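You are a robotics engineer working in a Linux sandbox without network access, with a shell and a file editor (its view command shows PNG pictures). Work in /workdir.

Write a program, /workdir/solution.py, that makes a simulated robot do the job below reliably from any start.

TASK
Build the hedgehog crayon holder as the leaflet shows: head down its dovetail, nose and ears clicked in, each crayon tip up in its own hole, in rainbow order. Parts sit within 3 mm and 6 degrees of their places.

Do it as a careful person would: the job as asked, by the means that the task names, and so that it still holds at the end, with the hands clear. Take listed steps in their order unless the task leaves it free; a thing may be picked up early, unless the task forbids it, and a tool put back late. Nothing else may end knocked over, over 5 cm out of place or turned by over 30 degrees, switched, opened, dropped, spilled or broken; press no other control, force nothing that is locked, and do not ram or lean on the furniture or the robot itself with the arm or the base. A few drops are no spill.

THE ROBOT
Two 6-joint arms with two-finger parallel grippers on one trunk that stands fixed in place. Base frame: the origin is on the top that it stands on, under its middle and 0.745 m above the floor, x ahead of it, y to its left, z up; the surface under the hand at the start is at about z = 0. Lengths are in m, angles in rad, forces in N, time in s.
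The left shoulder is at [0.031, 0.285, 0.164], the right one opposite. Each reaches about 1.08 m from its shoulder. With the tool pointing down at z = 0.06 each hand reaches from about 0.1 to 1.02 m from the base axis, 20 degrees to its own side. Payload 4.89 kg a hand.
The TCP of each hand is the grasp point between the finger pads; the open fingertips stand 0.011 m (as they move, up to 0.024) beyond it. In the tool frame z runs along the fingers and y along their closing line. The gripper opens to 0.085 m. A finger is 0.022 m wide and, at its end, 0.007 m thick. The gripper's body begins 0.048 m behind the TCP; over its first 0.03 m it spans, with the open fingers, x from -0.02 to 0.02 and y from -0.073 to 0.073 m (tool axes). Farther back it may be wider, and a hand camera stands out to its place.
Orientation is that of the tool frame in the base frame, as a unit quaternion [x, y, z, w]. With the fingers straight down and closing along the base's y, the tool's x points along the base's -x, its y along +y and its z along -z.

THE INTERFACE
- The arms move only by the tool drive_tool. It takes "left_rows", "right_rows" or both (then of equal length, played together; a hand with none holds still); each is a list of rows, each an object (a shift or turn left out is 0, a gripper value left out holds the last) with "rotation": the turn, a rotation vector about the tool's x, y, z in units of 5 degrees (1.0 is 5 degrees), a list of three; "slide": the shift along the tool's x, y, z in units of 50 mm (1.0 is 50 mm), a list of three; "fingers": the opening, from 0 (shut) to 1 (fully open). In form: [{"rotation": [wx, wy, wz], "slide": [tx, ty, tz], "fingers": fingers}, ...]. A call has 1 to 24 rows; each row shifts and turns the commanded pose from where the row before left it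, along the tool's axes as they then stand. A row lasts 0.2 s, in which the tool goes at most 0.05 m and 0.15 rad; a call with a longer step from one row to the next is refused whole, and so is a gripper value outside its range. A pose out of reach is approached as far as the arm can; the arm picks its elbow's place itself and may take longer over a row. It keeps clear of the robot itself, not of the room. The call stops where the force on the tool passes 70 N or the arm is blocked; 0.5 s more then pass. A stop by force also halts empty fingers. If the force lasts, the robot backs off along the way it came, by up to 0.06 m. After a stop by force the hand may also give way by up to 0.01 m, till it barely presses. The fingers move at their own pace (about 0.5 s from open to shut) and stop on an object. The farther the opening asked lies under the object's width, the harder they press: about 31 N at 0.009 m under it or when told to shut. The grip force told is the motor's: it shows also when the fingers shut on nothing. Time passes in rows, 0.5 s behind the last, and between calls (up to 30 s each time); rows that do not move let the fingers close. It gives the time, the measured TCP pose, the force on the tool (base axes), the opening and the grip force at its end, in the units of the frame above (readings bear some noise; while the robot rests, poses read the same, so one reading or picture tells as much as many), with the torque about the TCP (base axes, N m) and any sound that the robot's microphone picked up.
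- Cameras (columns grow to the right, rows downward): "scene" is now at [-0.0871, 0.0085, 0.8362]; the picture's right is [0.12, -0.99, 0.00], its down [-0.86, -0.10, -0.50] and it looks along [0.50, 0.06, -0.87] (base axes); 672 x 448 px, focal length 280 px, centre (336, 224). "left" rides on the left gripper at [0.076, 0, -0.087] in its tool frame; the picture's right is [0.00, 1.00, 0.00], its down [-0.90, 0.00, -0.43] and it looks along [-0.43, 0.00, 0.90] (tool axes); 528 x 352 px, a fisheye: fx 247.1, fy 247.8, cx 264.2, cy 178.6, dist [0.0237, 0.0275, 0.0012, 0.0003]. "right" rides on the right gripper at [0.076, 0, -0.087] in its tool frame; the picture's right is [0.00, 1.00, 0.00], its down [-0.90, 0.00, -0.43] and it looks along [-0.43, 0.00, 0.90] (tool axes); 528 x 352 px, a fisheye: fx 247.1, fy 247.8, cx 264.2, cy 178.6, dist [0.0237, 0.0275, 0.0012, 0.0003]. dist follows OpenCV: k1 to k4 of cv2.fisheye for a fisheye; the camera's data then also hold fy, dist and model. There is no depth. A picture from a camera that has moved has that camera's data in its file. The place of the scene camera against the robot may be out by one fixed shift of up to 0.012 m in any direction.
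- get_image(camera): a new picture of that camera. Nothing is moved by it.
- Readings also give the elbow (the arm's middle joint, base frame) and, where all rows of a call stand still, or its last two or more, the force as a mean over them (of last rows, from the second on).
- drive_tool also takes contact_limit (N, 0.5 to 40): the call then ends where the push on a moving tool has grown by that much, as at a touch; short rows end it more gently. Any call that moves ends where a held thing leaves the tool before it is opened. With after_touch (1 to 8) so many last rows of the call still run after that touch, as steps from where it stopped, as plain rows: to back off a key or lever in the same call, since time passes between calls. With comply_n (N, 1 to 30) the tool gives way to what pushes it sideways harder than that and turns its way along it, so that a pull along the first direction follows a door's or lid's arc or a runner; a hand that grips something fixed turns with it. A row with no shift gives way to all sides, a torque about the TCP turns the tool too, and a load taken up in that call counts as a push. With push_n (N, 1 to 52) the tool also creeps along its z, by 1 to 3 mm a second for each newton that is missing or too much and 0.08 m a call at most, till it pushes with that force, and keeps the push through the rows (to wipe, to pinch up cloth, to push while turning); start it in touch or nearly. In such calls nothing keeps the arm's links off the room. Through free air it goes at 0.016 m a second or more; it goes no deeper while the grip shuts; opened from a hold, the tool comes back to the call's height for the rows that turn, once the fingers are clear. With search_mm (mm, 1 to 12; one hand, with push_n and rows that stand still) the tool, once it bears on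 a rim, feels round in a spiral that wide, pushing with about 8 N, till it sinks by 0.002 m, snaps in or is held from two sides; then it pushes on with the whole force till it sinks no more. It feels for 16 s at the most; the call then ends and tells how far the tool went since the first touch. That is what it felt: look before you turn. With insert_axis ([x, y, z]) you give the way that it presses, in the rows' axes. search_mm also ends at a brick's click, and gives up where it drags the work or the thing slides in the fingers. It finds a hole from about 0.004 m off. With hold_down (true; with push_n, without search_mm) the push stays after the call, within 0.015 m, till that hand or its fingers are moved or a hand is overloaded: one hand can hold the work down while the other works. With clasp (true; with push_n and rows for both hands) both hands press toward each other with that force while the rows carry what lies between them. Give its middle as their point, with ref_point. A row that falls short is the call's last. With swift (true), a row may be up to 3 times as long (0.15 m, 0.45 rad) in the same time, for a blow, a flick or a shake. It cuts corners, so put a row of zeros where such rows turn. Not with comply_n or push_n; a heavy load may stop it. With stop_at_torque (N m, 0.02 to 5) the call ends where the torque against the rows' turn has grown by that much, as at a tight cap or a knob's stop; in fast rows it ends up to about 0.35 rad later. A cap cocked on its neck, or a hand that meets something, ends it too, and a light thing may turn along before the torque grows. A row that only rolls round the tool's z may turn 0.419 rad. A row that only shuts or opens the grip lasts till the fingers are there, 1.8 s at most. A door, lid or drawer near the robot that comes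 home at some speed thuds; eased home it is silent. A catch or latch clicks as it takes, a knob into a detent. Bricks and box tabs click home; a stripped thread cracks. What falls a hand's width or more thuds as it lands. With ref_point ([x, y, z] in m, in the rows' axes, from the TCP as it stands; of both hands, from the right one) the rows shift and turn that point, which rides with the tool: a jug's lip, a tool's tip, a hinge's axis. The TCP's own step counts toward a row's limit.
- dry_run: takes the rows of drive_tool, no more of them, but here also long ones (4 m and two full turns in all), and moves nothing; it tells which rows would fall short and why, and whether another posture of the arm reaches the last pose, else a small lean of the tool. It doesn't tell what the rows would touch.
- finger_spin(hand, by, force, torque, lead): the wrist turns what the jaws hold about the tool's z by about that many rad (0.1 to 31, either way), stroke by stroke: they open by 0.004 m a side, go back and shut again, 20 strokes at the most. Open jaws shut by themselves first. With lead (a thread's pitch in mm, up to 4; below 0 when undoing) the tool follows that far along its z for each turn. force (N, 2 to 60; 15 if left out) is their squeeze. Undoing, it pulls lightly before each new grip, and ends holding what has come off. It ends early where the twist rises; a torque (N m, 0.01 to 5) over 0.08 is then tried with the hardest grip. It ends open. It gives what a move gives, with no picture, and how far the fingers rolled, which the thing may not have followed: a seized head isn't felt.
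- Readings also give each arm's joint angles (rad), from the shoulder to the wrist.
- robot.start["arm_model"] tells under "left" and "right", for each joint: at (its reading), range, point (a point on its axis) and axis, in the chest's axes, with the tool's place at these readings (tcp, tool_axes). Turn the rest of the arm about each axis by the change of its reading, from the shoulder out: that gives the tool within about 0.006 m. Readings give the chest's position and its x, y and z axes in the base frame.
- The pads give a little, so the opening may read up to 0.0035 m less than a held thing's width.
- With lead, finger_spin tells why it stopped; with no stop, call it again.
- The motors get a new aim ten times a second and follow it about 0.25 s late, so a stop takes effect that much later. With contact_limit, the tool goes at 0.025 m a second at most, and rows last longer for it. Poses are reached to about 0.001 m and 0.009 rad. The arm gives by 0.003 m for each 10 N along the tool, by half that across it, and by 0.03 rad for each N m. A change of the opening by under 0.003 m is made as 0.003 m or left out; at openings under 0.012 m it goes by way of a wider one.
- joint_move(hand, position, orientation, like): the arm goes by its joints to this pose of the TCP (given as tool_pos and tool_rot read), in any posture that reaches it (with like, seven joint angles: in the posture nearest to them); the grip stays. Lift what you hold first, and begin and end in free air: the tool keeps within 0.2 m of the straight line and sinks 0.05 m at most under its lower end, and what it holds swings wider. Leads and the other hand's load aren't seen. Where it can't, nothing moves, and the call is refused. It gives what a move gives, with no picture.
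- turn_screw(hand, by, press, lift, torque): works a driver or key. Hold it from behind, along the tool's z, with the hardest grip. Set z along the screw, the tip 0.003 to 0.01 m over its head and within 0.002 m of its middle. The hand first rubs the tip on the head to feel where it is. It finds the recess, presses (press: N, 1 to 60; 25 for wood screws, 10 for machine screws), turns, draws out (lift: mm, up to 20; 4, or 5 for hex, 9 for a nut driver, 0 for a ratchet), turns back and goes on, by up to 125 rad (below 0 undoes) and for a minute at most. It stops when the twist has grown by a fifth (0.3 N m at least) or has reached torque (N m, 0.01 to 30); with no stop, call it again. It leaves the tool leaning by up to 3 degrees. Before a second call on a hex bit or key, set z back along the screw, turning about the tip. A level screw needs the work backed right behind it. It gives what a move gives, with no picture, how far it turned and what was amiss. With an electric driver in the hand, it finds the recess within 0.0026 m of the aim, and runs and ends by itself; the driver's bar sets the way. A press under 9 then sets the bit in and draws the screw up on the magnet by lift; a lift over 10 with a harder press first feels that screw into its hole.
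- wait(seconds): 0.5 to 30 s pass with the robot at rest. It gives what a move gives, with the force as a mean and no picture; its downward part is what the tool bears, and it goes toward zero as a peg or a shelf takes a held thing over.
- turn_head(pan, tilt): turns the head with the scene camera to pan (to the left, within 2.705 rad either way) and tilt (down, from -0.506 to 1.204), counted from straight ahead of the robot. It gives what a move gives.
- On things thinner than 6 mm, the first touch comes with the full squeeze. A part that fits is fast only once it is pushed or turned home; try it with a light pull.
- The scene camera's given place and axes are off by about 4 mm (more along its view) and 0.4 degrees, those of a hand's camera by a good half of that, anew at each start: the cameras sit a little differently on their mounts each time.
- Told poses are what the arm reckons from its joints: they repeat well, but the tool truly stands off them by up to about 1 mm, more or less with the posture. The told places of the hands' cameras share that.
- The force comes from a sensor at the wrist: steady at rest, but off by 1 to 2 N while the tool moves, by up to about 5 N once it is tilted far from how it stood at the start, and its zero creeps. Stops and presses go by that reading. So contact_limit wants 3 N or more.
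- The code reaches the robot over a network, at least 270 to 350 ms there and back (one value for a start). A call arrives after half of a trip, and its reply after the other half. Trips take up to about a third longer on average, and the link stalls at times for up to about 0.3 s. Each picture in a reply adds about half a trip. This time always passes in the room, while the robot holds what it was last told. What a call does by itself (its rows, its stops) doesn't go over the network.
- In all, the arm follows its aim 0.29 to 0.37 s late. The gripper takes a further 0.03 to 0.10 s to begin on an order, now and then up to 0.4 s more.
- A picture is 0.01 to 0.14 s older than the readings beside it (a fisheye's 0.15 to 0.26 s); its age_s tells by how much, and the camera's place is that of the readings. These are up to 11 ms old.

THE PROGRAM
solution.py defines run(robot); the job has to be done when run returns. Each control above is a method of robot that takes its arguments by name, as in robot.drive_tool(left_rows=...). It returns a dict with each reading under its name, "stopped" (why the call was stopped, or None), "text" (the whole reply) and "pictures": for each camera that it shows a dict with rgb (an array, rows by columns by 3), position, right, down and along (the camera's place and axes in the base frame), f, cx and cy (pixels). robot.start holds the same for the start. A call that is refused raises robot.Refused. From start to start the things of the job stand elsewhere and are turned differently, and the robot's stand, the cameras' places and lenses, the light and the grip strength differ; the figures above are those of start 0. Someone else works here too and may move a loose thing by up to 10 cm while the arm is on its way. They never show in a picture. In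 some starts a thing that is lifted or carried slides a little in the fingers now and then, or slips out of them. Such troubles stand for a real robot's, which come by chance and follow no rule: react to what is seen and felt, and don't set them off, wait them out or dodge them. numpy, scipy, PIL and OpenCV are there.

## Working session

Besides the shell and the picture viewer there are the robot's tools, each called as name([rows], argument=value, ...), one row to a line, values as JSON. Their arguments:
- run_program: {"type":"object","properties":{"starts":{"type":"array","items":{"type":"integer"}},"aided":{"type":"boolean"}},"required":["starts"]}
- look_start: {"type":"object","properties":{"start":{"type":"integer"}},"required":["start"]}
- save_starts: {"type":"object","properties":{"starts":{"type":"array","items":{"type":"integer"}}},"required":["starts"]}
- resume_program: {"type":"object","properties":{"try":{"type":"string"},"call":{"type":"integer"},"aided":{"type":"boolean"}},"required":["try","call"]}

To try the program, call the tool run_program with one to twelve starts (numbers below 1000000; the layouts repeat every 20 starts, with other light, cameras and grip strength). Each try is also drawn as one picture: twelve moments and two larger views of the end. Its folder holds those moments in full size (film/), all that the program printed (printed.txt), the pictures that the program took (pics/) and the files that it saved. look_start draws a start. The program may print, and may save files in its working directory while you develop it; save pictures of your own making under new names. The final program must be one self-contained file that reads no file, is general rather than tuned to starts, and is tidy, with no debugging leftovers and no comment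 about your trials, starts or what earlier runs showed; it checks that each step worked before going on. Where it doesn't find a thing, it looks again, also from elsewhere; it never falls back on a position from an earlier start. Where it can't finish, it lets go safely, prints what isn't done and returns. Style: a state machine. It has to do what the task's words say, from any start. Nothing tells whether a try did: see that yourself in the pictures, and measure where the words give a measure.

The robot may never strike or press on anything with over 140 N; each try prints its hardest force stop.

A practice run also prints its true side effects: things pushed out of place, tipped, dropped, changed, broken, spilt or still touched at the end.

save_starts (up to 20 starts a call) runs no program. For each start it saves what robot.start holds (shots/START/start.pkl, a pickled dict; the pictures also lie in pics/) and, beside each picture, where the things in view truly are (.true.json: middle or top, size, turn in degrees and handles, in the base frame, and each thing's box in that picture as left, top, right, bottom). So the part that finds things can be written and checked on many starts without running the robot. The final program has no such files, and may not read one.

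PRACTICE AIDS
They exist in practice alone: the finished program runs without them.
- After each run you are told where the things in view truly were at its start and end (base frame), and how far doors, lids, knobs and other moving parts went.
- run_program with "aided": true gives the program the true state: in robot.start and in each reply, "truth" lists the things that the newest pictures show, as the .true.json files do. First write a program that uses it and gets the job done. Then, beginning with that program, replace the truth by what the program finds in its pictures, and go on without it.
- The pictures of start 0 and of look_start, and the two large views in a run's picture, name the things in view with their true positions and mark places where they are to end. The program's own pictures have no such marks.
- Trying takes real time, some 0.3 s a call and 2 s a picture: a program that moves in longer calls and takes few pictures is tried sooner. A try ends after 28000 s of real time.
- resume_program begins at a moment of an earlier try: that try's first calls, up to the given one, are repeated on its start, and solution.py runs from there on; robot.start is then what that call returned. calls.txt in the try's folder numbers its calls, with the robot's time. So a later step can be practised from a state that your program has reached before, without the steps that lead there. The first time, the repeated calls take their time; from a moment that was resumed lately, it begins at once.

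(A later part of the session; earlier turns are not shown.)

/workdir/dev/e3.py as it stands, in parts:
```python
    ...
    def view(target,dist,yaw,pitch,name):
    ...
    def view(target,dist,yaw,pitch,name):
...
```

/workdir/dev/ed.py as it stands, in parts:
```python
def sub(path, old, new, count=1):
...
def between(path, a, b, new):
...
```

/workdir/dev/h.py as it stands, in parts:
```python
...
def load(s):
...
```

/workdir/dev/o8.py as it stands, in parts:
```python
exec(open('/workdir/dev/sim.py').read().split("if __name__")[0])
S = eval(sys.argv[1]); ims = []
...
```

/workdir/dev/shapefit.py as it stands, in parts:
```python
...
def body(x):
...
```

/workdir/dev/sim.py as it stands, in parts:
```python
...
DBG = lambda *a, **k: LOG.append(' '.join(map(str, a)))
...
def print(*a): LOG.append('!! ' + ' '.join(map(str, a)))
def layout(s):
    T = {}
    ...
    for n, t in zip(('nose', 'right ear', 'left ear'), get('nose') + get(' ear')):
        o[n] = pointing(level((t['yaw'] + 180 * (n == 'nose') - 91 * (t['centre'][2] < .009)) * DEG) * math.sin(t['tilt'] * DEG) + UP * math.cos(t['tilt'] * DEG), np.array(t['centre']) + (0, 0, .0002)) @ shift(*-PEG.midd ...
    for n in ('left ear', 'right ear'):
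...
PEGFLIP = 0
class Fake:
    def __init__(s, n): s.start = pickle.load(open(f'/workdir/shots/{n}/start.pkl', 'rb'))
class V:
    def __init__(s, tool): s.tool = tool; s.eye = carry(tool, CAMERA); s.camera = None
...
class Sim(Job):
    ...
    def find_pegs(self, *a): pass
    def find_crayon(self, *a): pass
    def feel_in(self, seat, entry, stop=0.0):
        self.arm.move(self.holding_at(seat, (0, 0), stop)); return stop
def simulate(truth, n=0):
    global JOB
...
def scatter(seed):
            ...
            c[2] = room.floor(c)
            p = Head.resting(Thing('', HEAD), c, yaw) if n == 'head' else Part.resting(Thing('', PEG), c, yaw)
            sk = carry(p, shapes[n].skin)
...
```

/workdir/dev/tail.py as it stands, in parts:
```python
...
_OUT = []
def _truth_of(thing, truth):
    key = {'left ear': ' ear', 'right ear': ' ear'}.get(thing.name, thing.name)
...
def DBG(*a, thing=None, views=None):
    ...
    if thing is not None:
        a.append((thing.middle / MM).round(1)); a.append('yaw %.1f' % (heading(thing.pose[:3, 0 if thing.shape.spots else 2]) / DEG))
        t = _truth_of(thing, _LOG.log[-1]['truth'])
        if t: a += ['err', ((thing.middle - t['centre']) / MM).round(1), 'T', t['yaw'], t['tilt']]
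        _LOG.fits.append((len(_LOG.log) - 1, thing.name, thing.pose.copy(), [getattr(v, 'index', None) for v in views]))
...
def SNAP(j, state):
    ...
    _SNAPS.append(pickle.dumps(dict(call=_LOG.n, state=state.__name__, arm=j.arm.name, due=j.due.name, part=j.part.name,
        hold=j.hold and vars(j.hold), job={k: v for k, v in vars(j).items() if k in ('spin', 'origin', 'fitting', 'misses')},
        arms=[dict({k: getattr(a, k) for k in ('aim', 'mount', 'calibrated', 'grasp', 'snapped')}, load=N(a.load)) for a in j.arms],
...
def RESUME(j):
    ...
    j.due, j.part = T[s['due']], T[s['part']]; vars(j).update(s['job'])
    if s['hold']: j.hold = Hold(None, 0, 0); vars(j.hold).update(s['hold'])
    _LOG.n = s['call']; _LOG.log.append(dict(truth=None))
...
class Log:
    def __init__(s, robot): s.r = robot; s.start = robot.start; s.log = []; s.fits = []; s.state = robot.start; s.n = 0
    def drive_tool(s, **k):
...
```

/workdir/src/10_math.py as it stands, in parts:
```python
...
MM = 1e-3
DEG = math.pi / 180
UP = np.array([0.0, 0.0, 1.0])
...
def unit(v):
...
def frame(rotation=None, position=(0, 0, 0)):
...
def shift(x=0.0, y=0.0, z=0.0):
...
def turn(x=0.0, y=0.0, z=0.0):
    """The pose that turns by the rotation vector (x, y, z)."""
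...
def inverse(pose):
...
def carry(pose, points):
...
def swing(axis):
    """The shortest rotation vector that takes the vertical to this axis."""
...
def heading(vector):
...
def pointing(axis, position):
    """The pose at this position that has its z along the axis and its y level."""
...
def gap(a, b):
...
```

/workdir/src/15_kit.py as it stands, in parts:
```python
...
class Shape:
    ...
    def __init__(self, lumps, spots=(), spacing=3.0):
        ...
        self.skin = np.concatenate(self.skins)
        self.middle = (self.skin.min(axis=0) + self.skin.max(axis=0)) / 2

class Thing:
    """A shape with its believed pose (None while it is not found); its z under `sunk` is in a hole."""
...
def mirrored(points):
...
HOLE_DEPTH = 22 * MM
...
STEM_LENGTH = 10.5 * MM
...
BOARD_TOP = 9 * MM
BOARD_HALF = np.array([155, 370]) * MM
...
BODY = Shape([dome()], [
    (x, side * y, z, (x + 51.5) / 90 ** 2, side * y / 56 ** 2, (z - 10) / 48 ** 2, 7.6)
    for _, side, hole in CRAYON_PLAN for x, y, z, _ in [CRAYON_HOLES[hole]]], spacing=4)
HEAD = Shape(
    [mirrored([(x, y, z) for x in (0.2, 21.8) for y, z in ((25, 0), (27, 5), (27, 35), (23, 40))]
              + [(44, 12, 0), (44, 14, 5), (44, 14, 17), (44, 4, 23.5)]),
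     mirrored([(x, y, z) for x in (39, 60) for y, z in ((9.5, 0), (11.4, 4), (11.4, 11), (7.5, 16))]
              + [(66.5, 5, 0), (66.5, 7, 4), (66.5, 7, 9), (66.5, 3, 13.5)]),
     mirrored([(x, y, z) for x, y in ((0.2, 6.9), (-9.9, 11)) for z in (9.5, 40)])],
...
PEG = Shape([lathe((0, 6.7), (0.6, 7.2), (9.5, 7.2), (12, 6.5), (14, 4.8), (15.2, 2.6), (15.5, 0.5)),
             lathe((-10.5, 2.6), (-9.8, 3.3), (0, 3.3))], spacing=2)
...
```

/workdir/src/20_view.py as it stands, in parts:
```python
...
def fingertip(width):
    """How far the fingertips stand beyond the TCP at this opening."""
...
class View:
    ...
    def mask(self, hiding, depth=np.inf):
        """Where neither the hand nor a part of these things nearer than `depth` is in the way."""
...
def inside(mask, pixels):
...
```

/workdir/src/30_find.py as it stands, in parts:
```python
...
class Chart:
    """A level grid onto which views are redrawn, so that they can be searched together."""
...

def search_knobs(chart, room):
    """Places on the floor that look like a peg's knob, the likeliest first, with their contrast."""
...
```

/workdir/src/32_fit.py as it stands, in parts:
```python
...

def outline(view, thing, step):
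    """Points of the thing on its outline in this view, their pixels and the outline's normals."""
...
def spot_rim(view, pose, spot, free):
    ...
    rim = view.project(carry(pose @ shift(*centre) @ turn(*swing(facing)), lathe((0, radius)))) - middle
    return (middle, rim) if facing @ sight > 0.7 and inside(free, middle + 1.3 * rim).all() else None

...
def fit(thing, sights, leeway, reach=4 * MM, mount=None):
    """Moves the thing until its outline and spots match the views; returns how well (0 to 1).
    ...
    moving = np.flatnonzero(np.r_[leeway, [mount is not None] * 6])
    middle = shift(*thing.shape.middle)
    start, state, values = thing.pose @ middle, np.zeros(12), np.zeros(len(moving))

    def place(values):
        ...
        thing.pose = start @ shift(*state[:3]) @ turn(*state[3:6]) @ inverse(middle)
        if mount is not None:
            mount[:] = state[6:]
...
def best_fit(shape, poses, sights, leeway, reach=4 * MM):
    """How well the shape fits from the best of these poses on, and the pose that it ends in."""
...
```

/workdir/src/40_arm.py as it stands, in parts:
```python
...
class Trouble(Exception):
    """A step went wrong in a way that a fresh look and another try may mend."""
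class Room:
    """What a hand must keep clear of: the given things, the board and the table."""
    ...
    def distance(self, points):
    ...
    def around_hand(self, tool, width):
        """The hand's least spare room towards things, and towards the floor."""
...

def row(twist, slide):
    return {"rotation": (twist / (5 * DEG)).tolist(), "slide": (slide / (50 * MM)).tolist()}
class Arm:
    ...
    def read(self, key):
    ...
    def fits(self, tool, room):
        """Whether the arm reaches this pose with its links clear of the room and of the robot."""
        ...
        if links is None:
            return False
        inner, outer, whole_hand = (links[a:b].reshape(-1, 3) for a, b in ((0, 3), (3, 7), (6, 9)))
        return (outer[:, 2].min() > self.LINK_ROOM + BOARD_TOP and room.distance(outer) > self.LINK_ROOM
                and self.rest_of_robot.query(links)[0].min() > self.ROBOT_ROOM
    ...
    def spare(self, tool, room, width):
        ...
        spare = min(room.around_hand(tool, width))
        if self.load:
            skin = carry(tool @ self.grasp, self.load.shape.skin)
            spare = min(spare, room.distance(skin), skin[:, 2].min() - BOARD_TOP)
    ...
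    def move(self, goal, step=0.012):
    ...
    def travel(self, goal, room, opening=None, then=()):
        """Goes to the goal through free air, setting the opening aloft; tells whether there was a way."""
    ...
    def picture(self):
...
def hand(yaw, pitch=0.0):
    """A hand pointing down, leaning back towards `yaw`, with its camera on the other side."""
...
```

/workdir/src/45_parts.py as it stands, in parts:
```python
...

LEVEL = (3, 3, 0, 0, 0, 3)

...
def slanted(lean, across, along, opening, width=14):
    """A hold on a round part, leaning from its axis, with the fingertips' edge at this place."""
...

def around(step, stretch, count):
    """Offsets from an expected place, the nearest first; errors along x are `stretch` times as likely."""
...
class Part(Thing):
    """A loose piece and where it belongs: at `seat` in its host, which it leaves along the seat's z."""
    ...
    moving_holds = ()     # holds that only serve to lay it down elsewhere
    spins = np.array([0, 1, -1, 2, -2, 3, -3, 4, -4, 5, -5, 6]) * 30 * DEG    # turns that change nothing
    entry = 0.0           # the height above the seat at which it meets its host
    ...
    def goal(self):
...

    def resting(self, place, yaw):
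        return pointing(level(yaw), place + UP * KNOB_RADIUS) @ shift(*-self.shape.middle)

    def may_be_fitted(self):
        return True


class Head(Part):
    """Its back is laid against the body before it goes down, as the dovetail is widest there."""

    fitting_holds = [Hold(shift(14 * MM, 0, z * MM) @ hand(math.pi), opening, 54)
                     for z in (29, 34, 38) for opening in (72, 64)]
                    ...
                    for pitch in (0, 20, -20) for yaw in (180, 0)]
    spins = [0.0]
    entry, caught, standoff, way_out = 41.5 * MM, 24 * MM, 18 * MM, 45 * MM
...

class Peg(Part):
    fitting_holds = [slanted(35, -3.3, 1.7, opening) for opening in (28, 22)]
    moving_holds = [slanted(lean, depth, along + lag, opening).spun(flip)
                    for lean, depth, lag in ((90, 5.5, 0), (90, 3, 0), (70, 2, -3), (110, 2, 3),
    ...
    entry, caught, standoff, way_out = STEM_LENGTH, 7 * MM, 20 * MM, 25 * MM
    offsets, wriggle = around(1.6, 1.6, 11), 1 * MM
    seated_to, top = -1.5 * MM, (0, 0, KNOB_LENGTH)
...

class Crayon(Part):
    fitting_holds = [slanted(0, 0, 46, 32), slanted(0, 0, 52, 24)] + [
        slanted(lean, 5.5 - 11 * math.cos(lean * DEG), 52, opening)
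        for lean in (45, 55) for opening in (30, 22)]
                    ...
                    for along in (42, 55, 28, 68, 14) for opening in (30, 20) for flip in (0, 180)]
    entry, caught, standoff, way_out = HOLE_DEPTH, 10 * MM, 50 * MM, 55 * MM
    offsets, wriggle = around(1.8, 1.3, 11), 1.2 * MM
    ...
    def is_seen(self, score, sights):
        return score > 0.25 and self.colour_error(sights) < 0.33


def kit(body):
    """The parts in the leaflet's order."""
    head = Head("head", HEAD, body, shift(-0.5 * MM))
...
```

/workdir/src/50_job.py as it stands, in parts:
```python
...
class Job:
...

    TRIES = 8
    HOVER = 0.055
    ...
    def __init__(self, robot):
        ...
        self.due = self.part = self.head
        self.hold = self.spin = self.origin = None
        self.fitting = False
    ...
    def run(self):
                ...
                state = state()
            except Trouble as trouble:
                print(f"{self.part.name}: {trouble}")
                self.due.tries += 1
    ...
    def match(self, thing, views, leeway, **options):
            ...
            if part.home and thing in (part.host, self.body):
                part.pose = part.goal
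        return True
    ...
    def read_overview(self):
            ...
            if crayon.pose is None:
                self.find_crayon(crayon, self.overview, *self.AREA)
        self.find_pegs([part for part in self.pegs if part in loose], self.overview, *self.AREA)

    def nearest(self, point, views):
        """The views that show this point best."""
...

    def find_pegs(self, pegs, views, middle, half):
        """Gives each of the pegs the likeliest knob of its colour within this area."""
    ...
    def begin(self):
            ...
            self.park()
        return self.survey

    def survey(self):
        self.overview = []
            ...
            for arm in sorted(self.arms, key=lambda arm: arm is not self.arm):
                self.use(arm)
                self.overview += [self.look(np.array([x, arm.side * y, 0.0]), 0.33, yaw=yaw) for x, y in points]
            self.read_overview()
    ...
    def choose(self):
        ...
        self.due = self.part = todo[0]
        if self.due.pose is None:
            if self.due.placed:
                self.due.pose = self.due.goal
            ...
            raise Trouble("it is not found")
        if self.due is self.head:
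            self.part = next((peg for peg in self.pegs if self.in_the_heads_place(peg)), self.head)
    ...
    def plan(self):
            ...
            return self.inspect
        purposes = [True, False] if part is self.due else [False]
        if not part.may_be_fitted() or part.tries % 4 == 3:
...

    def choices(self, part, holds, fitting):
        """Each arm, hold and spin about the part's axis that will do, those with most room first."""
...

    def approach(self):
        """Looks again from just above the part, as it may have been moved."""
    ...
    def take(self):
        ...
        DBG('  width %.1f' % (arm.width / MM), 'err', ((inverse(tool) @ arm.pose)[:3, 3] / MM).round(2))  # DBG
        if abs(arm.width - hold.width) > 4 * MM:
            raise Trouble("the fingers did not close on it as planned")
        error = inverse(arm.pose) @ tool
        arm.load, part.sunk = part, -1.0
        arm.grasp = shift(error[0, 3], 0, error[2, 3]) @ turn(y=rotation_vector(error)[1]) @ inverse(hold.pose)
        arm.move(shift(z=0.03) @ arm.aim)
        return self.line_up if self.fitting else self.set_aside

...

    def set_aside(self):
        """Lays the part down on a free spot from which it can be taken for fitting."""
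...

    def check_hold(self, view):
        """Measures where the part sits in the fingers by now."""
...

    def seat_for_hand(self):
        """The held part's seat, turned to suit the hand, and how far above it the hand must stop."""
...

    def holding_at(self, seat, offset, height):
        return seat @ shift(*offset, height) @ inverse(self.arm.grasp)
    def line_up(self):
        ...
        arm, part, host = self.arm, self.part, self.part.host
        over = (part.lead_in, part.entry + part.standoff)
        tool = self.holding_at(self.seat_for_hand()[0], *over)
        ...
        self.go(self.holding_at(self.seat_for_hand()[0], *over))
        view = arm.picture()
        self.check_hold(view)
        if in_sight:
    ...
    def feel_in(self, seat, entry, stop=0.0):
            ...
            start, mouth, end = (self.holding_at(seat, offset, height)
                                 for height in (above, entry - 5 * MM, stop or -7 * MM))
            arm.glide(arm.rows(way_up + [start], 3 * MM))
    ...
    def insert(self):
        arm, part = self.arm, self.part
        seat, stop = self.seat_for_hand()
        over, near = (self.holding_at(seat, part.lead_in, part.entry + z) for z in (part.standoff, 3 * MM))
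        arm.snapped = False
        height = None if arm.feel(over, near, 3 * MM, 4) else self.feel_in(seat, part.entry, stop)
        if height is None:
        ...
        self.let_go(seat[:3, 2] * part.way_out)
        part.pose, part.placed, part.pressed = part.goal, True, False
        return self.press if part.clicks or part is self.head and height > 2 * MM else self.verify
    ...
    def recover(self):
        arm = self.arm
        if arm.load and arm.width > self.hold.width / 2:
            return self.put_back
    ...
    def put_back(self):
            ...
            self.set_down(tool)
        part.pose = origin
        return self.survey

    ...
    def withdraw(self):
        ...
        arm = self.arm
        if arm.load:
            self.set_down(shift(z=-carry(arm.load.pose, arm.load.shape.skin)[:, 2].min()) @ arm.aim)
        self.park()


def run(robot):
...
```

```bash
cd /workdir && cp -r src /tmp/src_025 && cat > /tmp/e.py <<'EOF'
exec(open('/workdir/dev/ed.py').read())
# --- shapes and fitting
sub('15_kit.py', "self.middle = (self.skin.min(axis=0) + self.skin.max(axis=0)) / 2", "self.middle = self.skin.mean(axis=0)")
sub('32_fit.py', "def outline(view, thing, step):", '''LEVEL = (3, 3, 0, 0, 0, 3)     # the leeway of a thing that can only slide about, in base axes
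LOOSE = (3, 3, 3, 10, 10, 10)


def outline(view, thing, step):''')
sub('32_fit.py', '''    return (middle, rim) if facing @ sight > 0.7 and inside(free, middle + 1.3 * rim).all() else None''',
 '''    plain = facing @ sight > 0.7 and sight[2] > 0.2 and inside(free, middle + 1.3 * rim).all()
    return (middle, rim) if plain else None''')
between('32_fit.py', "    middle = shift(*thing.shape.middle)\n    start, state", "        if mount is not None:", '''    axes = frame(None if leeway == LEVEL else thing.pose[:3, :3], thing.middle)
    start, state, values = inverse(axes) @ thing.pose, np.zeros(12), np.zeros(len(moving))

    def place(values):
        state[moving] = values * sigma[moving]
        thing.pose = axes @ shift(*state[:3]) @ turn(*state[3:6]) @ start
''')
sub('30_find.py', "def search_knobs(chart, room):", '''def search_wood(chart, board):
    """The middle of the largest patch of bare wood on the board."""
    points = chart.points(BOARD_TOP)
    on_board = np.all(np.abs(carry(inverse(board), points)[..., :2]) < BOARD_HALF - 10 * MM, axis=-1)
    wood = (chart.layer(BOARD_TOP + 0.025, coolness) < -0.04) & on_board
    layer = cv2.GaussianBlur(np.float32(wood), (0, 0), 0.02 / Chart.CELL)
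    return points[np.unravel_index(layer.argmax(), layer.shape)]


def search_knobs(chart, room):''')
# --- arm
between('40_arm.py', '''            if self.load:
                self.load.pose = self.pose @ self.grasp''', "        return False\n\n    def glide", '''            stopped = self.reply["stopped"] or ""
            if self.load:
                self.load.pose = self.pose @ self.grasp
                if "left the tool" in stopped or self.width < 5 * MM:
                    self.load, self.aim = None, self.pose
                    raise Trouble("it slipped out of the fingers")
            if "as was asked" in stopped:
                return True
            if stopped:
                self.aim = self.pose
                raise Trouble(f"the {self.name} hand was stopped: {stopped}")
''')
# --- parts
between('45_parts.py', "LEVEL = (3, 3, 0, 0, 0, 3)", "def around(step", '''BOTTOM, BACK, FLANK = (0, 0, -1), (-1, 0, 0), (1, 0, 0)


class Hold:
    """A way to hold a part: the tool's pose in its frame, and the widths open and shut.

    It is given by the tool's attitude and the place of the fingertips' edge, in millimetres.
    """

    def __init__(self, attitude, edge, opening, width=14):
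        self.opening, self.width = opening * MM, width * MM
        self.pose = shift(*np.multiply(edge, MM)) @ attitude @ shift(z=-fingertip(self.width))


def leaning(lean, flip=0):
    """The attitude of a hand that leans from a part's z and closes along its y."""
    return hand(0, -lean * DEG) @ turn(z=flip * DEG)


def all_round(closing, point, depth, opening, width):
    """Holds across two parallel faces of the head from all sides, the fingertips `depth` beyond the point."""
    attitudes = [closing @ leaning(lean, flip) for lean in range(0, 360, 15) for flip in (0, 180)]
    holds = [Hold(attitude, point + depth * attitude[:3, 2], opening, width) for attitude in attitudes]
    head = Room([Thing("head", HEAD, np.eye(4))], None)
    return [hold for hold in holds if head.around_hand(hold.pose, hold.opening)[0] > 1 * MM]


def pinches(bearings, point, offsets, opening):
    """Holds on a lying round part from above, closing at these bearings from straight across."""
    leans = ((90, 5.5, 0), (90, 3, 0), (70, 2, -3), (110, 2, 3), (50, -2, -7), (130, -2, 7))
    return [Hold(about @ leaning(lean, flip), carry(about, (depth, 0, offset + lag)) + (0, 0, point), opening)
            for about in (turn(x=bearing * DEG) for bearing in bearings)
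            for (lean, depth, lag), offset, flip in itertools.product(leans, offsets, (0, 180))]


''')
sub('45_parts.py', '''    spins = np.array([0, 1, -1''', '''    rests = [FLANK]       # the sides that it can lie on, the handiest first
    lays = [(FLANK, FLANK)]    # ways to lay it down: the side that is put down, and the one it comes to lie on
    spins = np.array([0, 1, -1''')
between('45_parts.py', "    def resting(self, place, yaw):\n        return pointing", "class Head", '''    def resting(self, place, attitude, side):
        """The pose nearest to this attitude in which it lies at this place with this side down."""
        attitude = frame(attitude[:3, :3])
        pose = turn(*-swing(-carry(attitude, unit(side)))) @ attitude @ shift(*-self.shape.middle)
        return shift(*place) @ shift(z=-carry(pose, np.concatenate(self.shape.lumps))[:, 2].min()) @ pose

    def side_down(self):
        return min(self.rests, key=lambda side: self.pose[2, :3] @ unit(side))

    def may_be_fitted(self):
        """Only from lying flat on its handiest side is its place in the fingers known well enough."""
        return self.pose[2, :3] @ self.rests[0] < -0.9999

    def can_lay(self, side, grasp, opening):
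        """Whether a hand with this grasp can put that side down on the board."""
        tool = self.resting(BOARD_TOP * UP, np.eye(4), side) @ inverse(grasp)
        return tool[2, 2] < -0.48 and BARE_BOARD.around_hand(tool, opening)[1] > -1 * MM

    def turning_holds(self, side):
        """For each way to lay it down that is a step on from lying on this side, the holds that allow it."""
        handier = self.rests[:min(self.rests.index(side), 2)]
        return [[hold for hold in self.moving_holds if self.can_lay(first, inverse(hold.pose), hold.opening)]
                for first, last in self.lays if last in handier]


''')
between('45_parts.py', "    fitting_holds = [Hold(shift(14 * MM", "    spins = [0.0]", '''    fitting_holds = [Hold(leaning(0, 180), (14, 0, z), opening, 54) for z in (8.5, 13.5, 17.5) for opening in (72, 64)]
    moving_holds = sum((all_round(*faces) for faces in (
        (turn(), (12, 0, 20), 10, 68, 54), (turn(), (12, 0, 20), 2, 62, 54), (turn(), (5, 0, 20), 6, 62, 54),
        (turn(), (21, 0, 20), 6, 62, 54), (turn(), (56, 0, 9), 5, 33, 23),
        (turn(z=90 * DEG), (28, 0, 12), 7, 85, 76),
        (turn(x=90 * DEG), (10, 0, 20), 10, 54, 40), (turn(x=90 * DEG), (10, 0, 20), 0, 48, 40))), [])
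    rests = [BOTTOM, BACK, (0.51, 0, 0.86), (0.02, 0, 1), *mirrored([(0.38, 0.93, 0), (0, 1, 0), (-0.85, 0.53, 0)])]
    lays = ([((math.tan(tilt * DEG), 0, -1), BOTTOM) for tilt in (0, 15, -15, 30, -30, 42, 54)]
            + [((-1, y, 0), BACK) for y in (0, 0.2, -0.2)] + [(side, side) for side in rests[2:]])
''')
between('45_parts.py', "\n    def resting(self, place, yaw):\n        return shift(*place)", "\n\nclass Peg", "")
between('45_parts.py', "    fitting_holds = [slanted(35", "    offsets, wriggle = around(1.6", '''    fitting_holds = [Hold(leaning(35), (-3.3, 0, 1.7), opening) for opening in (28, 22)]
    moving_holds = (pinches([0], 6, (0, 5, -5), 28) + pinches([0], 6, (0, 5, -5), 20)
                    + pinches((90, 60, -60), 2.5, (0, 6, -6), 33) + pinches((30, -30), 3, (0, 6, -6), 26))
    entry, caught, standoff, way_out = STEM_LENGTH, 9 * MM, 20 * MM, 25 * MM
''')
between('45_parts.py', '''
    def may_be_fitted(self):
        """Only from lying flat is its place''', "\n\nclass Crayon", "")
between('45_parts.py', "    fitting_holds = [slanted(0, 0, 46", "    entry, caught, standoff, way_out = HOLE_DEPTH", '''    fitting_holds = [Hold(leaning(0), (0, 0, 46), 32), Hold(leaning(0), (0, 0, 52), 24)] + [
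        Hold(leaning(lean), (5.5 - 11 * math.cos(lean * DEG), 0, 52), opening)
        for lean in (45, 55) for opening in (30, 22)]
    moving_holds = pinches([0], 42, (0, 13, -14, 26, -28), 30) + pinches([0], 42, (0, 13, -14, 26, -28, -38), 20)
    rests = [FLANK, BOTTOM]
''')
sub('45_parts.py', '''        return score > 0.25 and self.colour_error(sights) < 0.33
''', '''        return score > 0.25 and self.colour_error(sights) < 0.33

    def may_be_fitted(self):
        return True
''')
sub('40_arm.py', "def row(twist, slide):", "BARE_BOARD = Room([], None)\n\n\ndef row(twist, slide):")
# --- job
sub('50_job.py', "TRIES = 8", "TRIES = 12")
sub('50_job.py', "self.hold = self.spin = self.origin = None", "self.hold = self.spin = self.seat_spin = self.origin = None")
sub('50_job.py', "except Trouble as trouble:\n                print(f", "except (Trouble, self.robot.Refused) as trouble:\n                print(f")
sub('50_job.py', "        except Trouble as trouble:\n            print(trouble)", "        except (Trouble, self.robot.Refused) as trouble:\n            print(trouble)")
sub('50_job.py', '''                self.find_crayon(crayon, self.overview, *self.AREA)
''', '''                self.find_crayon(crayon, self.overview, *self.AREA)
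        if head.pose is None and body.pose is not None:
            self.find_toppled_head(self.overview, *self.AREA)
''')
sub('50_job.py', "    def find_pegs(self, pegs", '''    def find_toppled_head(self, views, middle, half):
        head = self.head
        place = search_wood(Chart([(view, view.mask(self.things(head))) for view in views], middle, half),
                            self.racks.pose)
        guesses = [head.resting(place, turn(z=yaw * DEG), side) for side in head.rests for yaw in range(0, 360, 20)]
        score, pose = best_fit(HEAD, guesses, self.sights(self.nearest(place, views), place, head), LEVEL, 8 * MM)
        head.pose = pose if score > 0.4 else None
        DBG('  toppled', place.round(3), '%.2f' % score, pose[2, :3].round(2))  # DBG

    def find_pegs(self, pegs''')
between('50_job.py', "        if self.due.pose is None:\n            if self.due.placed", "        if self.due is self.head:", '''        if self.due.placed and (self.due.pose is None or gap(self.due.pose, self.due.goal) < self.due.caught):
            self.due.pose = self.due.goal
            return self.verify
        if self.due.pose is None:
            raise Trouble("it is not found")
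''')
between('50_job.py', "        purposes = [True, False]", "                self.use(arm)\n                tool = part.pose", '''        ways = [(False, holds) for holds in part.turning_holds(part.side_down()) + [part.moving_holds]]
        if part is self.due and part.may_be_fitted():
            ways.insert(len(ways) if part.tries % 4 == 3 else 0, (True, part.fitting_holds))
        for fitting, holds in ways:
            for arm, hold, spin in itertools.islice(self.choices(part, part.pose, holds, fitting), 6):
''')
between('50_job.py', "    def choices(self", "    def approach(self)", '''    def choices(self, part, pose, holds, fitting):
        """Each arm, hold and spin that will do for the part in this pose, the roomy and upright ones first."""
        room, options = self.room(part), []
        for spin in part.spins:
            spun = pose @ turn(z=spin)
            for hold in holds:
                tool = spun @ hold.pose
                if tool[2, 2] < -0.48:
                    spare = self.room_to_take(tool, hold, room)
                    if spare > 0.3 * MM:
                        options.append((min(spare, 3 * MM) - tool[2, 2] * MM, hold, spin, tool))
        for _, hold, spin, tool in sorted(options, key=lambda option: -round(option[0], 6)):
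            for arm in self.by_nearness(pose[:3, 3]):
                if (arm.fits(tool, room) and arm.fits(shift(z=self.HOVER) @ tool, room)
                        and (not fitting or self.way_in(part, arm, inverse(hold.pose), hold.width, part.spins))):
                    yield arm, hold, spin

    def room_to_take(self, tool, hold, room):
        """The least room that the hand has as it comes down and shuts."""
        least = np.inf
        for rise, width in [(0, hold.width)] + [(z, hold.opening) for z in np.linspace(0, self.HOVER, 5)]:
            spare, height = room.around_hand(shift(z=rise) @ tool, width)
            least = min(least, spare)
            if least < 0 or height < 0.8 * MM:
                return 0.0
        return least

    def inspect(self):
        """Measures a part that was only seen from afar, from two sides or three."""
        part = self.part
        self.use(self.by_nearness(part.middle)[0])
        middle = part.middle
        views = [self.look(middle, 0.15, [part], pitch=5)]
        if part is self.head and part.may_be_fitted() and self.match(part, views, LEVEL):
            part.leeway = LEVEL
            return self.choose
        for _ in range(1 if part in self.pegs else 2):
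            views.append(self.look(middle, 0.15, [part], pitch=35, apart=views))
        if part in self.pegs:
            self.find_pegs([part], views, middle, 0.02)
        elif part in self.crayons:
            self.find_crayon(part, views, middle, 0.06)
        else:
            self.find_toppled_head(views, middle, 0.06)
        if part.pose is None:
            raise Trouble("it is not seen where it was expected")
        self.settle(part, views)
        return self.choose

    def settle(self, part, views):
        """Takes the part to lie flat, unless it leans on something and is seen to."""
        room, sights = self.room(part), self.sights(views, part.middle, part)
        score = fit(part, sights, LOOSE)
        if part is not self.head:
            part.pose = pointing(part.pose[:3, 2], part.pose[:3, 3])
        skin = carry(part.pose, part.shape.skin)
        propped = room.distance(skin) < 4 * MM or np.ptp(room.floor(skin)) > 0
        floor = BOARD_TOP * (skin[:, 2].min() > BOARD_TOP / 2) if propped else room.floor(part.middle)
        flat = part.resting(np.r_[part.middle[:2], floor], part.pose, part.side_down())
        flat_score, flat = best_fit(part.shape, [flat], sights, LEVEL)
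        DBG('  settle %.2f %.2f' % (score, flat_score), propped, part.pose[2, :3].round(2), (part.middle / MM).round(1))  # DBG
        if propped and score > flat_score + 0.08:
            part.leeway = (1, 1, 1, 2, 2, 2)
        else:
            part.pose, part.leeway = flat, LEVEL
        DBG('  settled', part.name, thing=part, views=views)  # DBG

''')
sub('50_job.py', "if abs(arm.width - hold.width) > 4 * MM:", "if not hold.width - 4 * MM < arm.width < (hold.width + 4 * MM if self.fitting else hold.opening - 2 * MM):")
sub('50_job.py', "        arm.load, part.sunk = part, -1.0\n", "        arm.load, part.sunk, part.placed = part, -1.0, False\n")
sub('50_job.py', "        arm.move(shift(z=0.03) @ arm.aim)\n        return self.line_up", "        way_up = self.origin[:3, 2] if self.origin[2, 2] > 0.8 else UP\n        arm.move(shift(*0.03 * way_up) @ arm.aim)\n        return self.line_up")
between('50_job.py', "    def set_aside(self):", "    def check_hold", '''    def free_places(self, part):
        """Places on the board with room for the part, the roomy and near ones first."""
        room = Room(self.things(part) + [Thing("place", HEAD, self.head.goal)], None)
        size = np.linalg.norm(part.shape.skin - part.shape.middle, axis=1).max()
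        wanted = (part.middle + part.goal[:3, 3]) / 2 if part is self.due else part.middle
        costs = {}
        for x, y in itertools.product(np.linspace(-0.11, 0.11, 9), np.linspace(-0.32, 0.32, 23)):
            place = carry(self.racks.pose, (x, y, 0))
            spare = room.distance([place + 0.01 * UP]) - size
            if spare > 0.012 and (part is self.due or np.linalg.norm(place - self.due.middle) > self.NEIGHBOURHOOD):
                costs[tuple(place)] = np.linalg.norm(place - wanted) + 8 * max(0.045 - spare, 0)
        return sorted(costs, key=costs.get)[:40]

    def set_aside(self):
        """Lays the part down on a free spot from which it can be taken for fitting, or be turned further."""
        arm, part, room = self.arm, self.part, self.room()
        opening, places = arm.width + 7 * MM, self.free_places(part)
        yaws = heading(self.body.pose[:3, 0]) + Part.spins
        for first, last in (lay for lay in part.lays if part.can_lay(lay[0], arm.grasp, opening)):
            handy = last == part.rests[0]
            next_holds = part.fitting_holds if handy else list(dict.fromkeys(sum(part.turning_holds(last), [])))
            for place, yaw in itertools.product(places, yaws):
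                tool = part.resting(place, turn(z=yaw), first) @ inverse(arm.grasp)
                rest = part.resting(place, turn(z=yaw), last)
                if (arm.fits(tool, room) and room.around_hand(tool, opening)[0] > 8 * MM
                        and any(self.choices(part, rest, next_holds, handy and part is self.due))
                        and arm.travel(shift(z=0.03) @ tool, room, then=[tool])):
                    DBG('  lay', np.round(first, 2), last, np.round(place, 3), round(yaw / DEG))  # DBG
                    self.set_down(tool)
                    part.pose, part.leeway = rest, None
                    self.due.tries += 1
                    return self.choose
        raise Trouble("there is no free spot to lay it down")

    # -- states: fitting a part

    def way_in(self, part, arm, grasp, width, spins):
        """A spin about the seat's axis that the hand has room for, and how far above the seat it must stop."""
        room = self.room(part)
        for stop, spin in itertools.product(np.arange(0, part.caught - 1.9 * MM, 1 * MM), spins):
            tools = (part.goal @ turn(z=spin) @ shift(z=z) @ inverse(grasp)
                     for z in (stop, part.entry, part.entry + part.standoff))
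            if all(min(room.around_hand(tool, width) + room.around_hand(tool, width + 7 * MM)) > 0.5 * MM
                   and arm.fits(tool, room) for tool in tools):
                return spin, stop
        return None

''')
between('50_job.py', "    def seat_for_hand(self):", "    def holding_at", "")
between('50_job.py', "        over = (part.lead_in, part.entry + part.standoff)", "        view = arm.picture()\n        self.check_hold", '''        way = self.way_in(part, arm, arm.grasp, self.hold.width, part.spins)
        if not way:
            raise Trouble("the hand has no room at the part's place")
        self.seat_spin = way[0]

        def over_seat():
            return self.holding_at(part.goal @ turn(z=self.seat_spin), part.lead_in, part.entry + part.standoff)

        in_sight = part.spot and arm.grasp[2, 2] < -0.95
        if not in_sight:
            top = carry(host.pose, np.mean([spot[0] for spot in host.spots], axis=0))
            yaw = heading(over_seat()[:3, 1]) - math.pi / 2
            self.confirm(host, [self.look(top, 0.16, [host], yaw, round(part.bearing / DEG))], LEVEL)
        self.go(over_seat())
''')
sub('50_job.py', "for height in (above, entry - 5 * MM, stop or -7 * MM))", "for height in (above, max(entry - 5 * MM, stop), stop or -7 * MM))")
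sub('50_job.py', '''        seat, stop = self.seat_for_hand()
''', '''        way = self.way_in(part, arm, arm.grasp, self.hold.width, [self.seat_spin])
        if not way:
            self.due.tries += 1
            return self.line_up
        seat, stop = part.goal @ turn(z=self.seat_spin), way[1]
''')
sub('50_job.py', "        arm.snapped = False\n        height = None", "        arm.snapped, part.placed, part.pressed = False, True, False\n        height = None")
sub('50_job.py', "part.pose, part.placed, part.pressed = part.goal, True, False", "part.pose = part.goal")
between('50_job.py', "        if arm.load and arm.width > self.hold.width / 2:", "        return self.survey\n\n    def put_back", '''        if arm.load:
            return self.put_back
        if arm.width < 0.06:
            self.let_go(UP * 0.03)
''')
sub('50_job.py', "        part.pose = origin\n        return self.survey", "        part.pose, part.placed = origin, False\n        return self.survey")
# dev helpers
def rep(p, a, b):
    s = open('/workdir/dev/' + p).read(); assert a in s, (p, a); open('/workdir/dev/' + p, 'w').write(s.replace(a, b))
rep('tail.py', "def _truth_of", "def _mid(t): return carry(t.pose, (t.shape.skin.min(axis=0) + t.shape.skin.max(axis=0)) / 2)\ndef _truth_of")
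rep('tail.py', "a.append((thing.middle / MM).round(1))", "a.append((_mid(thing) / MM).round(1))")
rep('tail.py', "((thing.middle - t['centre'])", "((_mid(thing) - t['centre'])")
rep('tail.py', "s.r = robot;", "s.r = robot; s.Refused = robot.Refused;")
rep('tail.py', "('spin', 'origin',", "('spin', 'seat_spin', 'origin',")
rep('tail.py', "Hold(None, 0, 0)", "Hold(np.eye(4), (0, 0, 0), 0)")
rep('sim.py', "class Fake:\n", "class Fake:\n    Refused = KeyError\n")
rep('sim.py', "@ shift(*-PEG.middle)", "@ shift(z=-.0025)")
rep('sim.py', "Head.resting(Thing('', HEAD), c, yaw) if n == 'head' else Part.resting(Thing('', PEG), c, yaw)", "Part.resting(Thing('', shapes[n]), c, turn(z=yaw), BOTTOM if n == 'head' else FLANK)")
rep('sim.py', "    def find_crayon(self, *a): pass\n", "    def find_crayon(self, *a): pass\n    def find_toppled_head(self, *a): pass\n    def settle(self, part, views): part.leeway = LEVEL\n")
EOF
python /tmp/e.py && ./build.sh && python - <<'EOF'
import time; t=time.time()
exec(open('/workdir/dev/h.py').read()); print(time.time()-t)
print([len(c.moving_holds) for c in (Head,Peg,Crayon)])
print(Head.fitting_holds[0].pose, shift(14*MM,0,29*MM)@hand(math.pi), Peg.fitting_holds[0].pose, sep='\n')
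h=kit(Thing('b',BODY))[0]
for s in h.rests:
    t=time.time(); T=h.turning_holds(s); p=h.resting(UP*BOARD_TOP,np.eye(4),s)
    ok=lambda H:sum((p@x.pose)[2,2]<-.48 and BARE_BOARD.around_hand(p@x.pose,x.opening)[1]>.0008 for x in H)
    print(s,[int(ok(x)) for x in T], int(ok(h.moving_holds)), round(time.time()-t,2))
EOF
```

```text
1723 solution.py
1.127753734588623
[334, 252, 132]
[[ 1.    0.    0.    0.01]
 [ 0.   -1.    0.    0.  ]
 [ 0.    0.   -1.    0.03]
 [ 0.    0.    0.    1.  ]]
[[ 1.   -0.   -0.    0.01]
 [-0.   -1.    0.    0.  ]
 [-0.    0.   -1.    0.03]
 [ 0.    0.    0.    1.  ]]
[[-0.82  0.    0.57 -0.02]
 [ 0.    1.    0.    0.  ]
 [-0.57  0.   -0.82  0.02]
 [ 0.    0.    0.    1.  ]]
(0, 0, -1) [] 78 0.01
(-1, 0, 0) [17, 9, 28, 1, 34, 0, 0] 82 0.22
(0.51, 0, 0.86) [0, 0, 0, 0, 0, 4, 12, 0, 0, 0] 64 0.31
(0.02, 0, 1) [0, 0, 0, 0, 0, 0, 0, 14, 13, 13] 85 0.31
(0.38, 0.93, 0) [0, 0, 0, 2, 0, 6, 10, 0, 1, 0] 28 0.31
(0.38, -0.93, 0) [0, 0, 0, 2, 0, 6, 10, 0, 0, 1] 28 0.31
(0, 1, 0) [3, 1, 0, 0, 0, 2, 6, 7, 8, 3] 47 0.31
(0, -1, 0) [3, 1, 0, 0, 0, 2, 6, 7, 3, 8] 47 0.31
(-0.85, 0.53, 0) [3, 2, 11, 0, 17, 0, 0, 46, 47, 42] 54 0.32
(-0.85, -0.53, 0) [3, 2, 11, 0, 17, 0, 0, 46, 42, 47] 54 0.32
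```

```bash
cd /workdir && ls && wc -l src/*.py dev/*.py && cat build.sh && nproc
```

```text
__pycache__
build.sh
dev
pics
runs
shots
solution.py
src
start0
tab.py
v
    85 src/10_math.py
   113 src/15_kit.py
    89 src/20_view.py
   145 src/30_find.py
   151 src/32_fit.py
   261 src/40_arm.py
   169 src/45_parts.py
   636 src/50_job.py
    35 dev/ba1.py
   114 dev/base.py
    60 dev/collect.py
    23 dev/e1.py
    41 dev/e2.py
    39 dev/e3.py
    21 dev/e4.py
    43 dev/e5.py
    56 dev/e6.py
    52 dev/e7.py
    37 dev/e8.py
    16 dev/e9.py
    10 dev/ed.py
    57 dev/geo.py
    27 dev/h.py
    15 dev/leaf.py
    18 dev/m2.py
     8 dev/mont.py
    15 dev/o1.py
    14 dev/o2.py
    21 dev/o3.py
    30 dev/o4.py
    47 dev/o5.py
     8 dev/o6.py
    13 dev/o7.py
    12 dev/o8.py
    17 dev/ov.py
     8 dev/res.py
    23 dev/s.py
    11 dev/sf2.py
     7 dev/sh.py
    82 dev/shapefit.py
     9 dev/show.py
    99 dev/sim.py
     1 dev/start0.py
     7 dev/t1.py
    14 dev/t2.py
    10 dev/t3.py
    11 dev/t4.py
    35 dev/t5.py
    36 dev/t6.py
    27 dev/t7.py
    23 dev/t8.py
    23 dev/t9.py
    74 dev/tail.py
    11 dev/track.py
    69 dev/vis0.py
    28 dev/x1.py
     8 dev/x1r.py
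    30 dev/x2.py
    33 dev/x3.py
    15 dev/x3r.py
    13 dev/x4.py
    22 dev/x5.py
    22 dev/x_reach.py
  3249 total
#!/bin/bash
cd /workdir
if [ "$1" = final ]; then cat src/*.py | grep -v '# DBG$' > solution.py; else cat src/*.py dev/tail.py > solution.py; fi
python -m py_compile solution.py && wc -l solution.py
2
```

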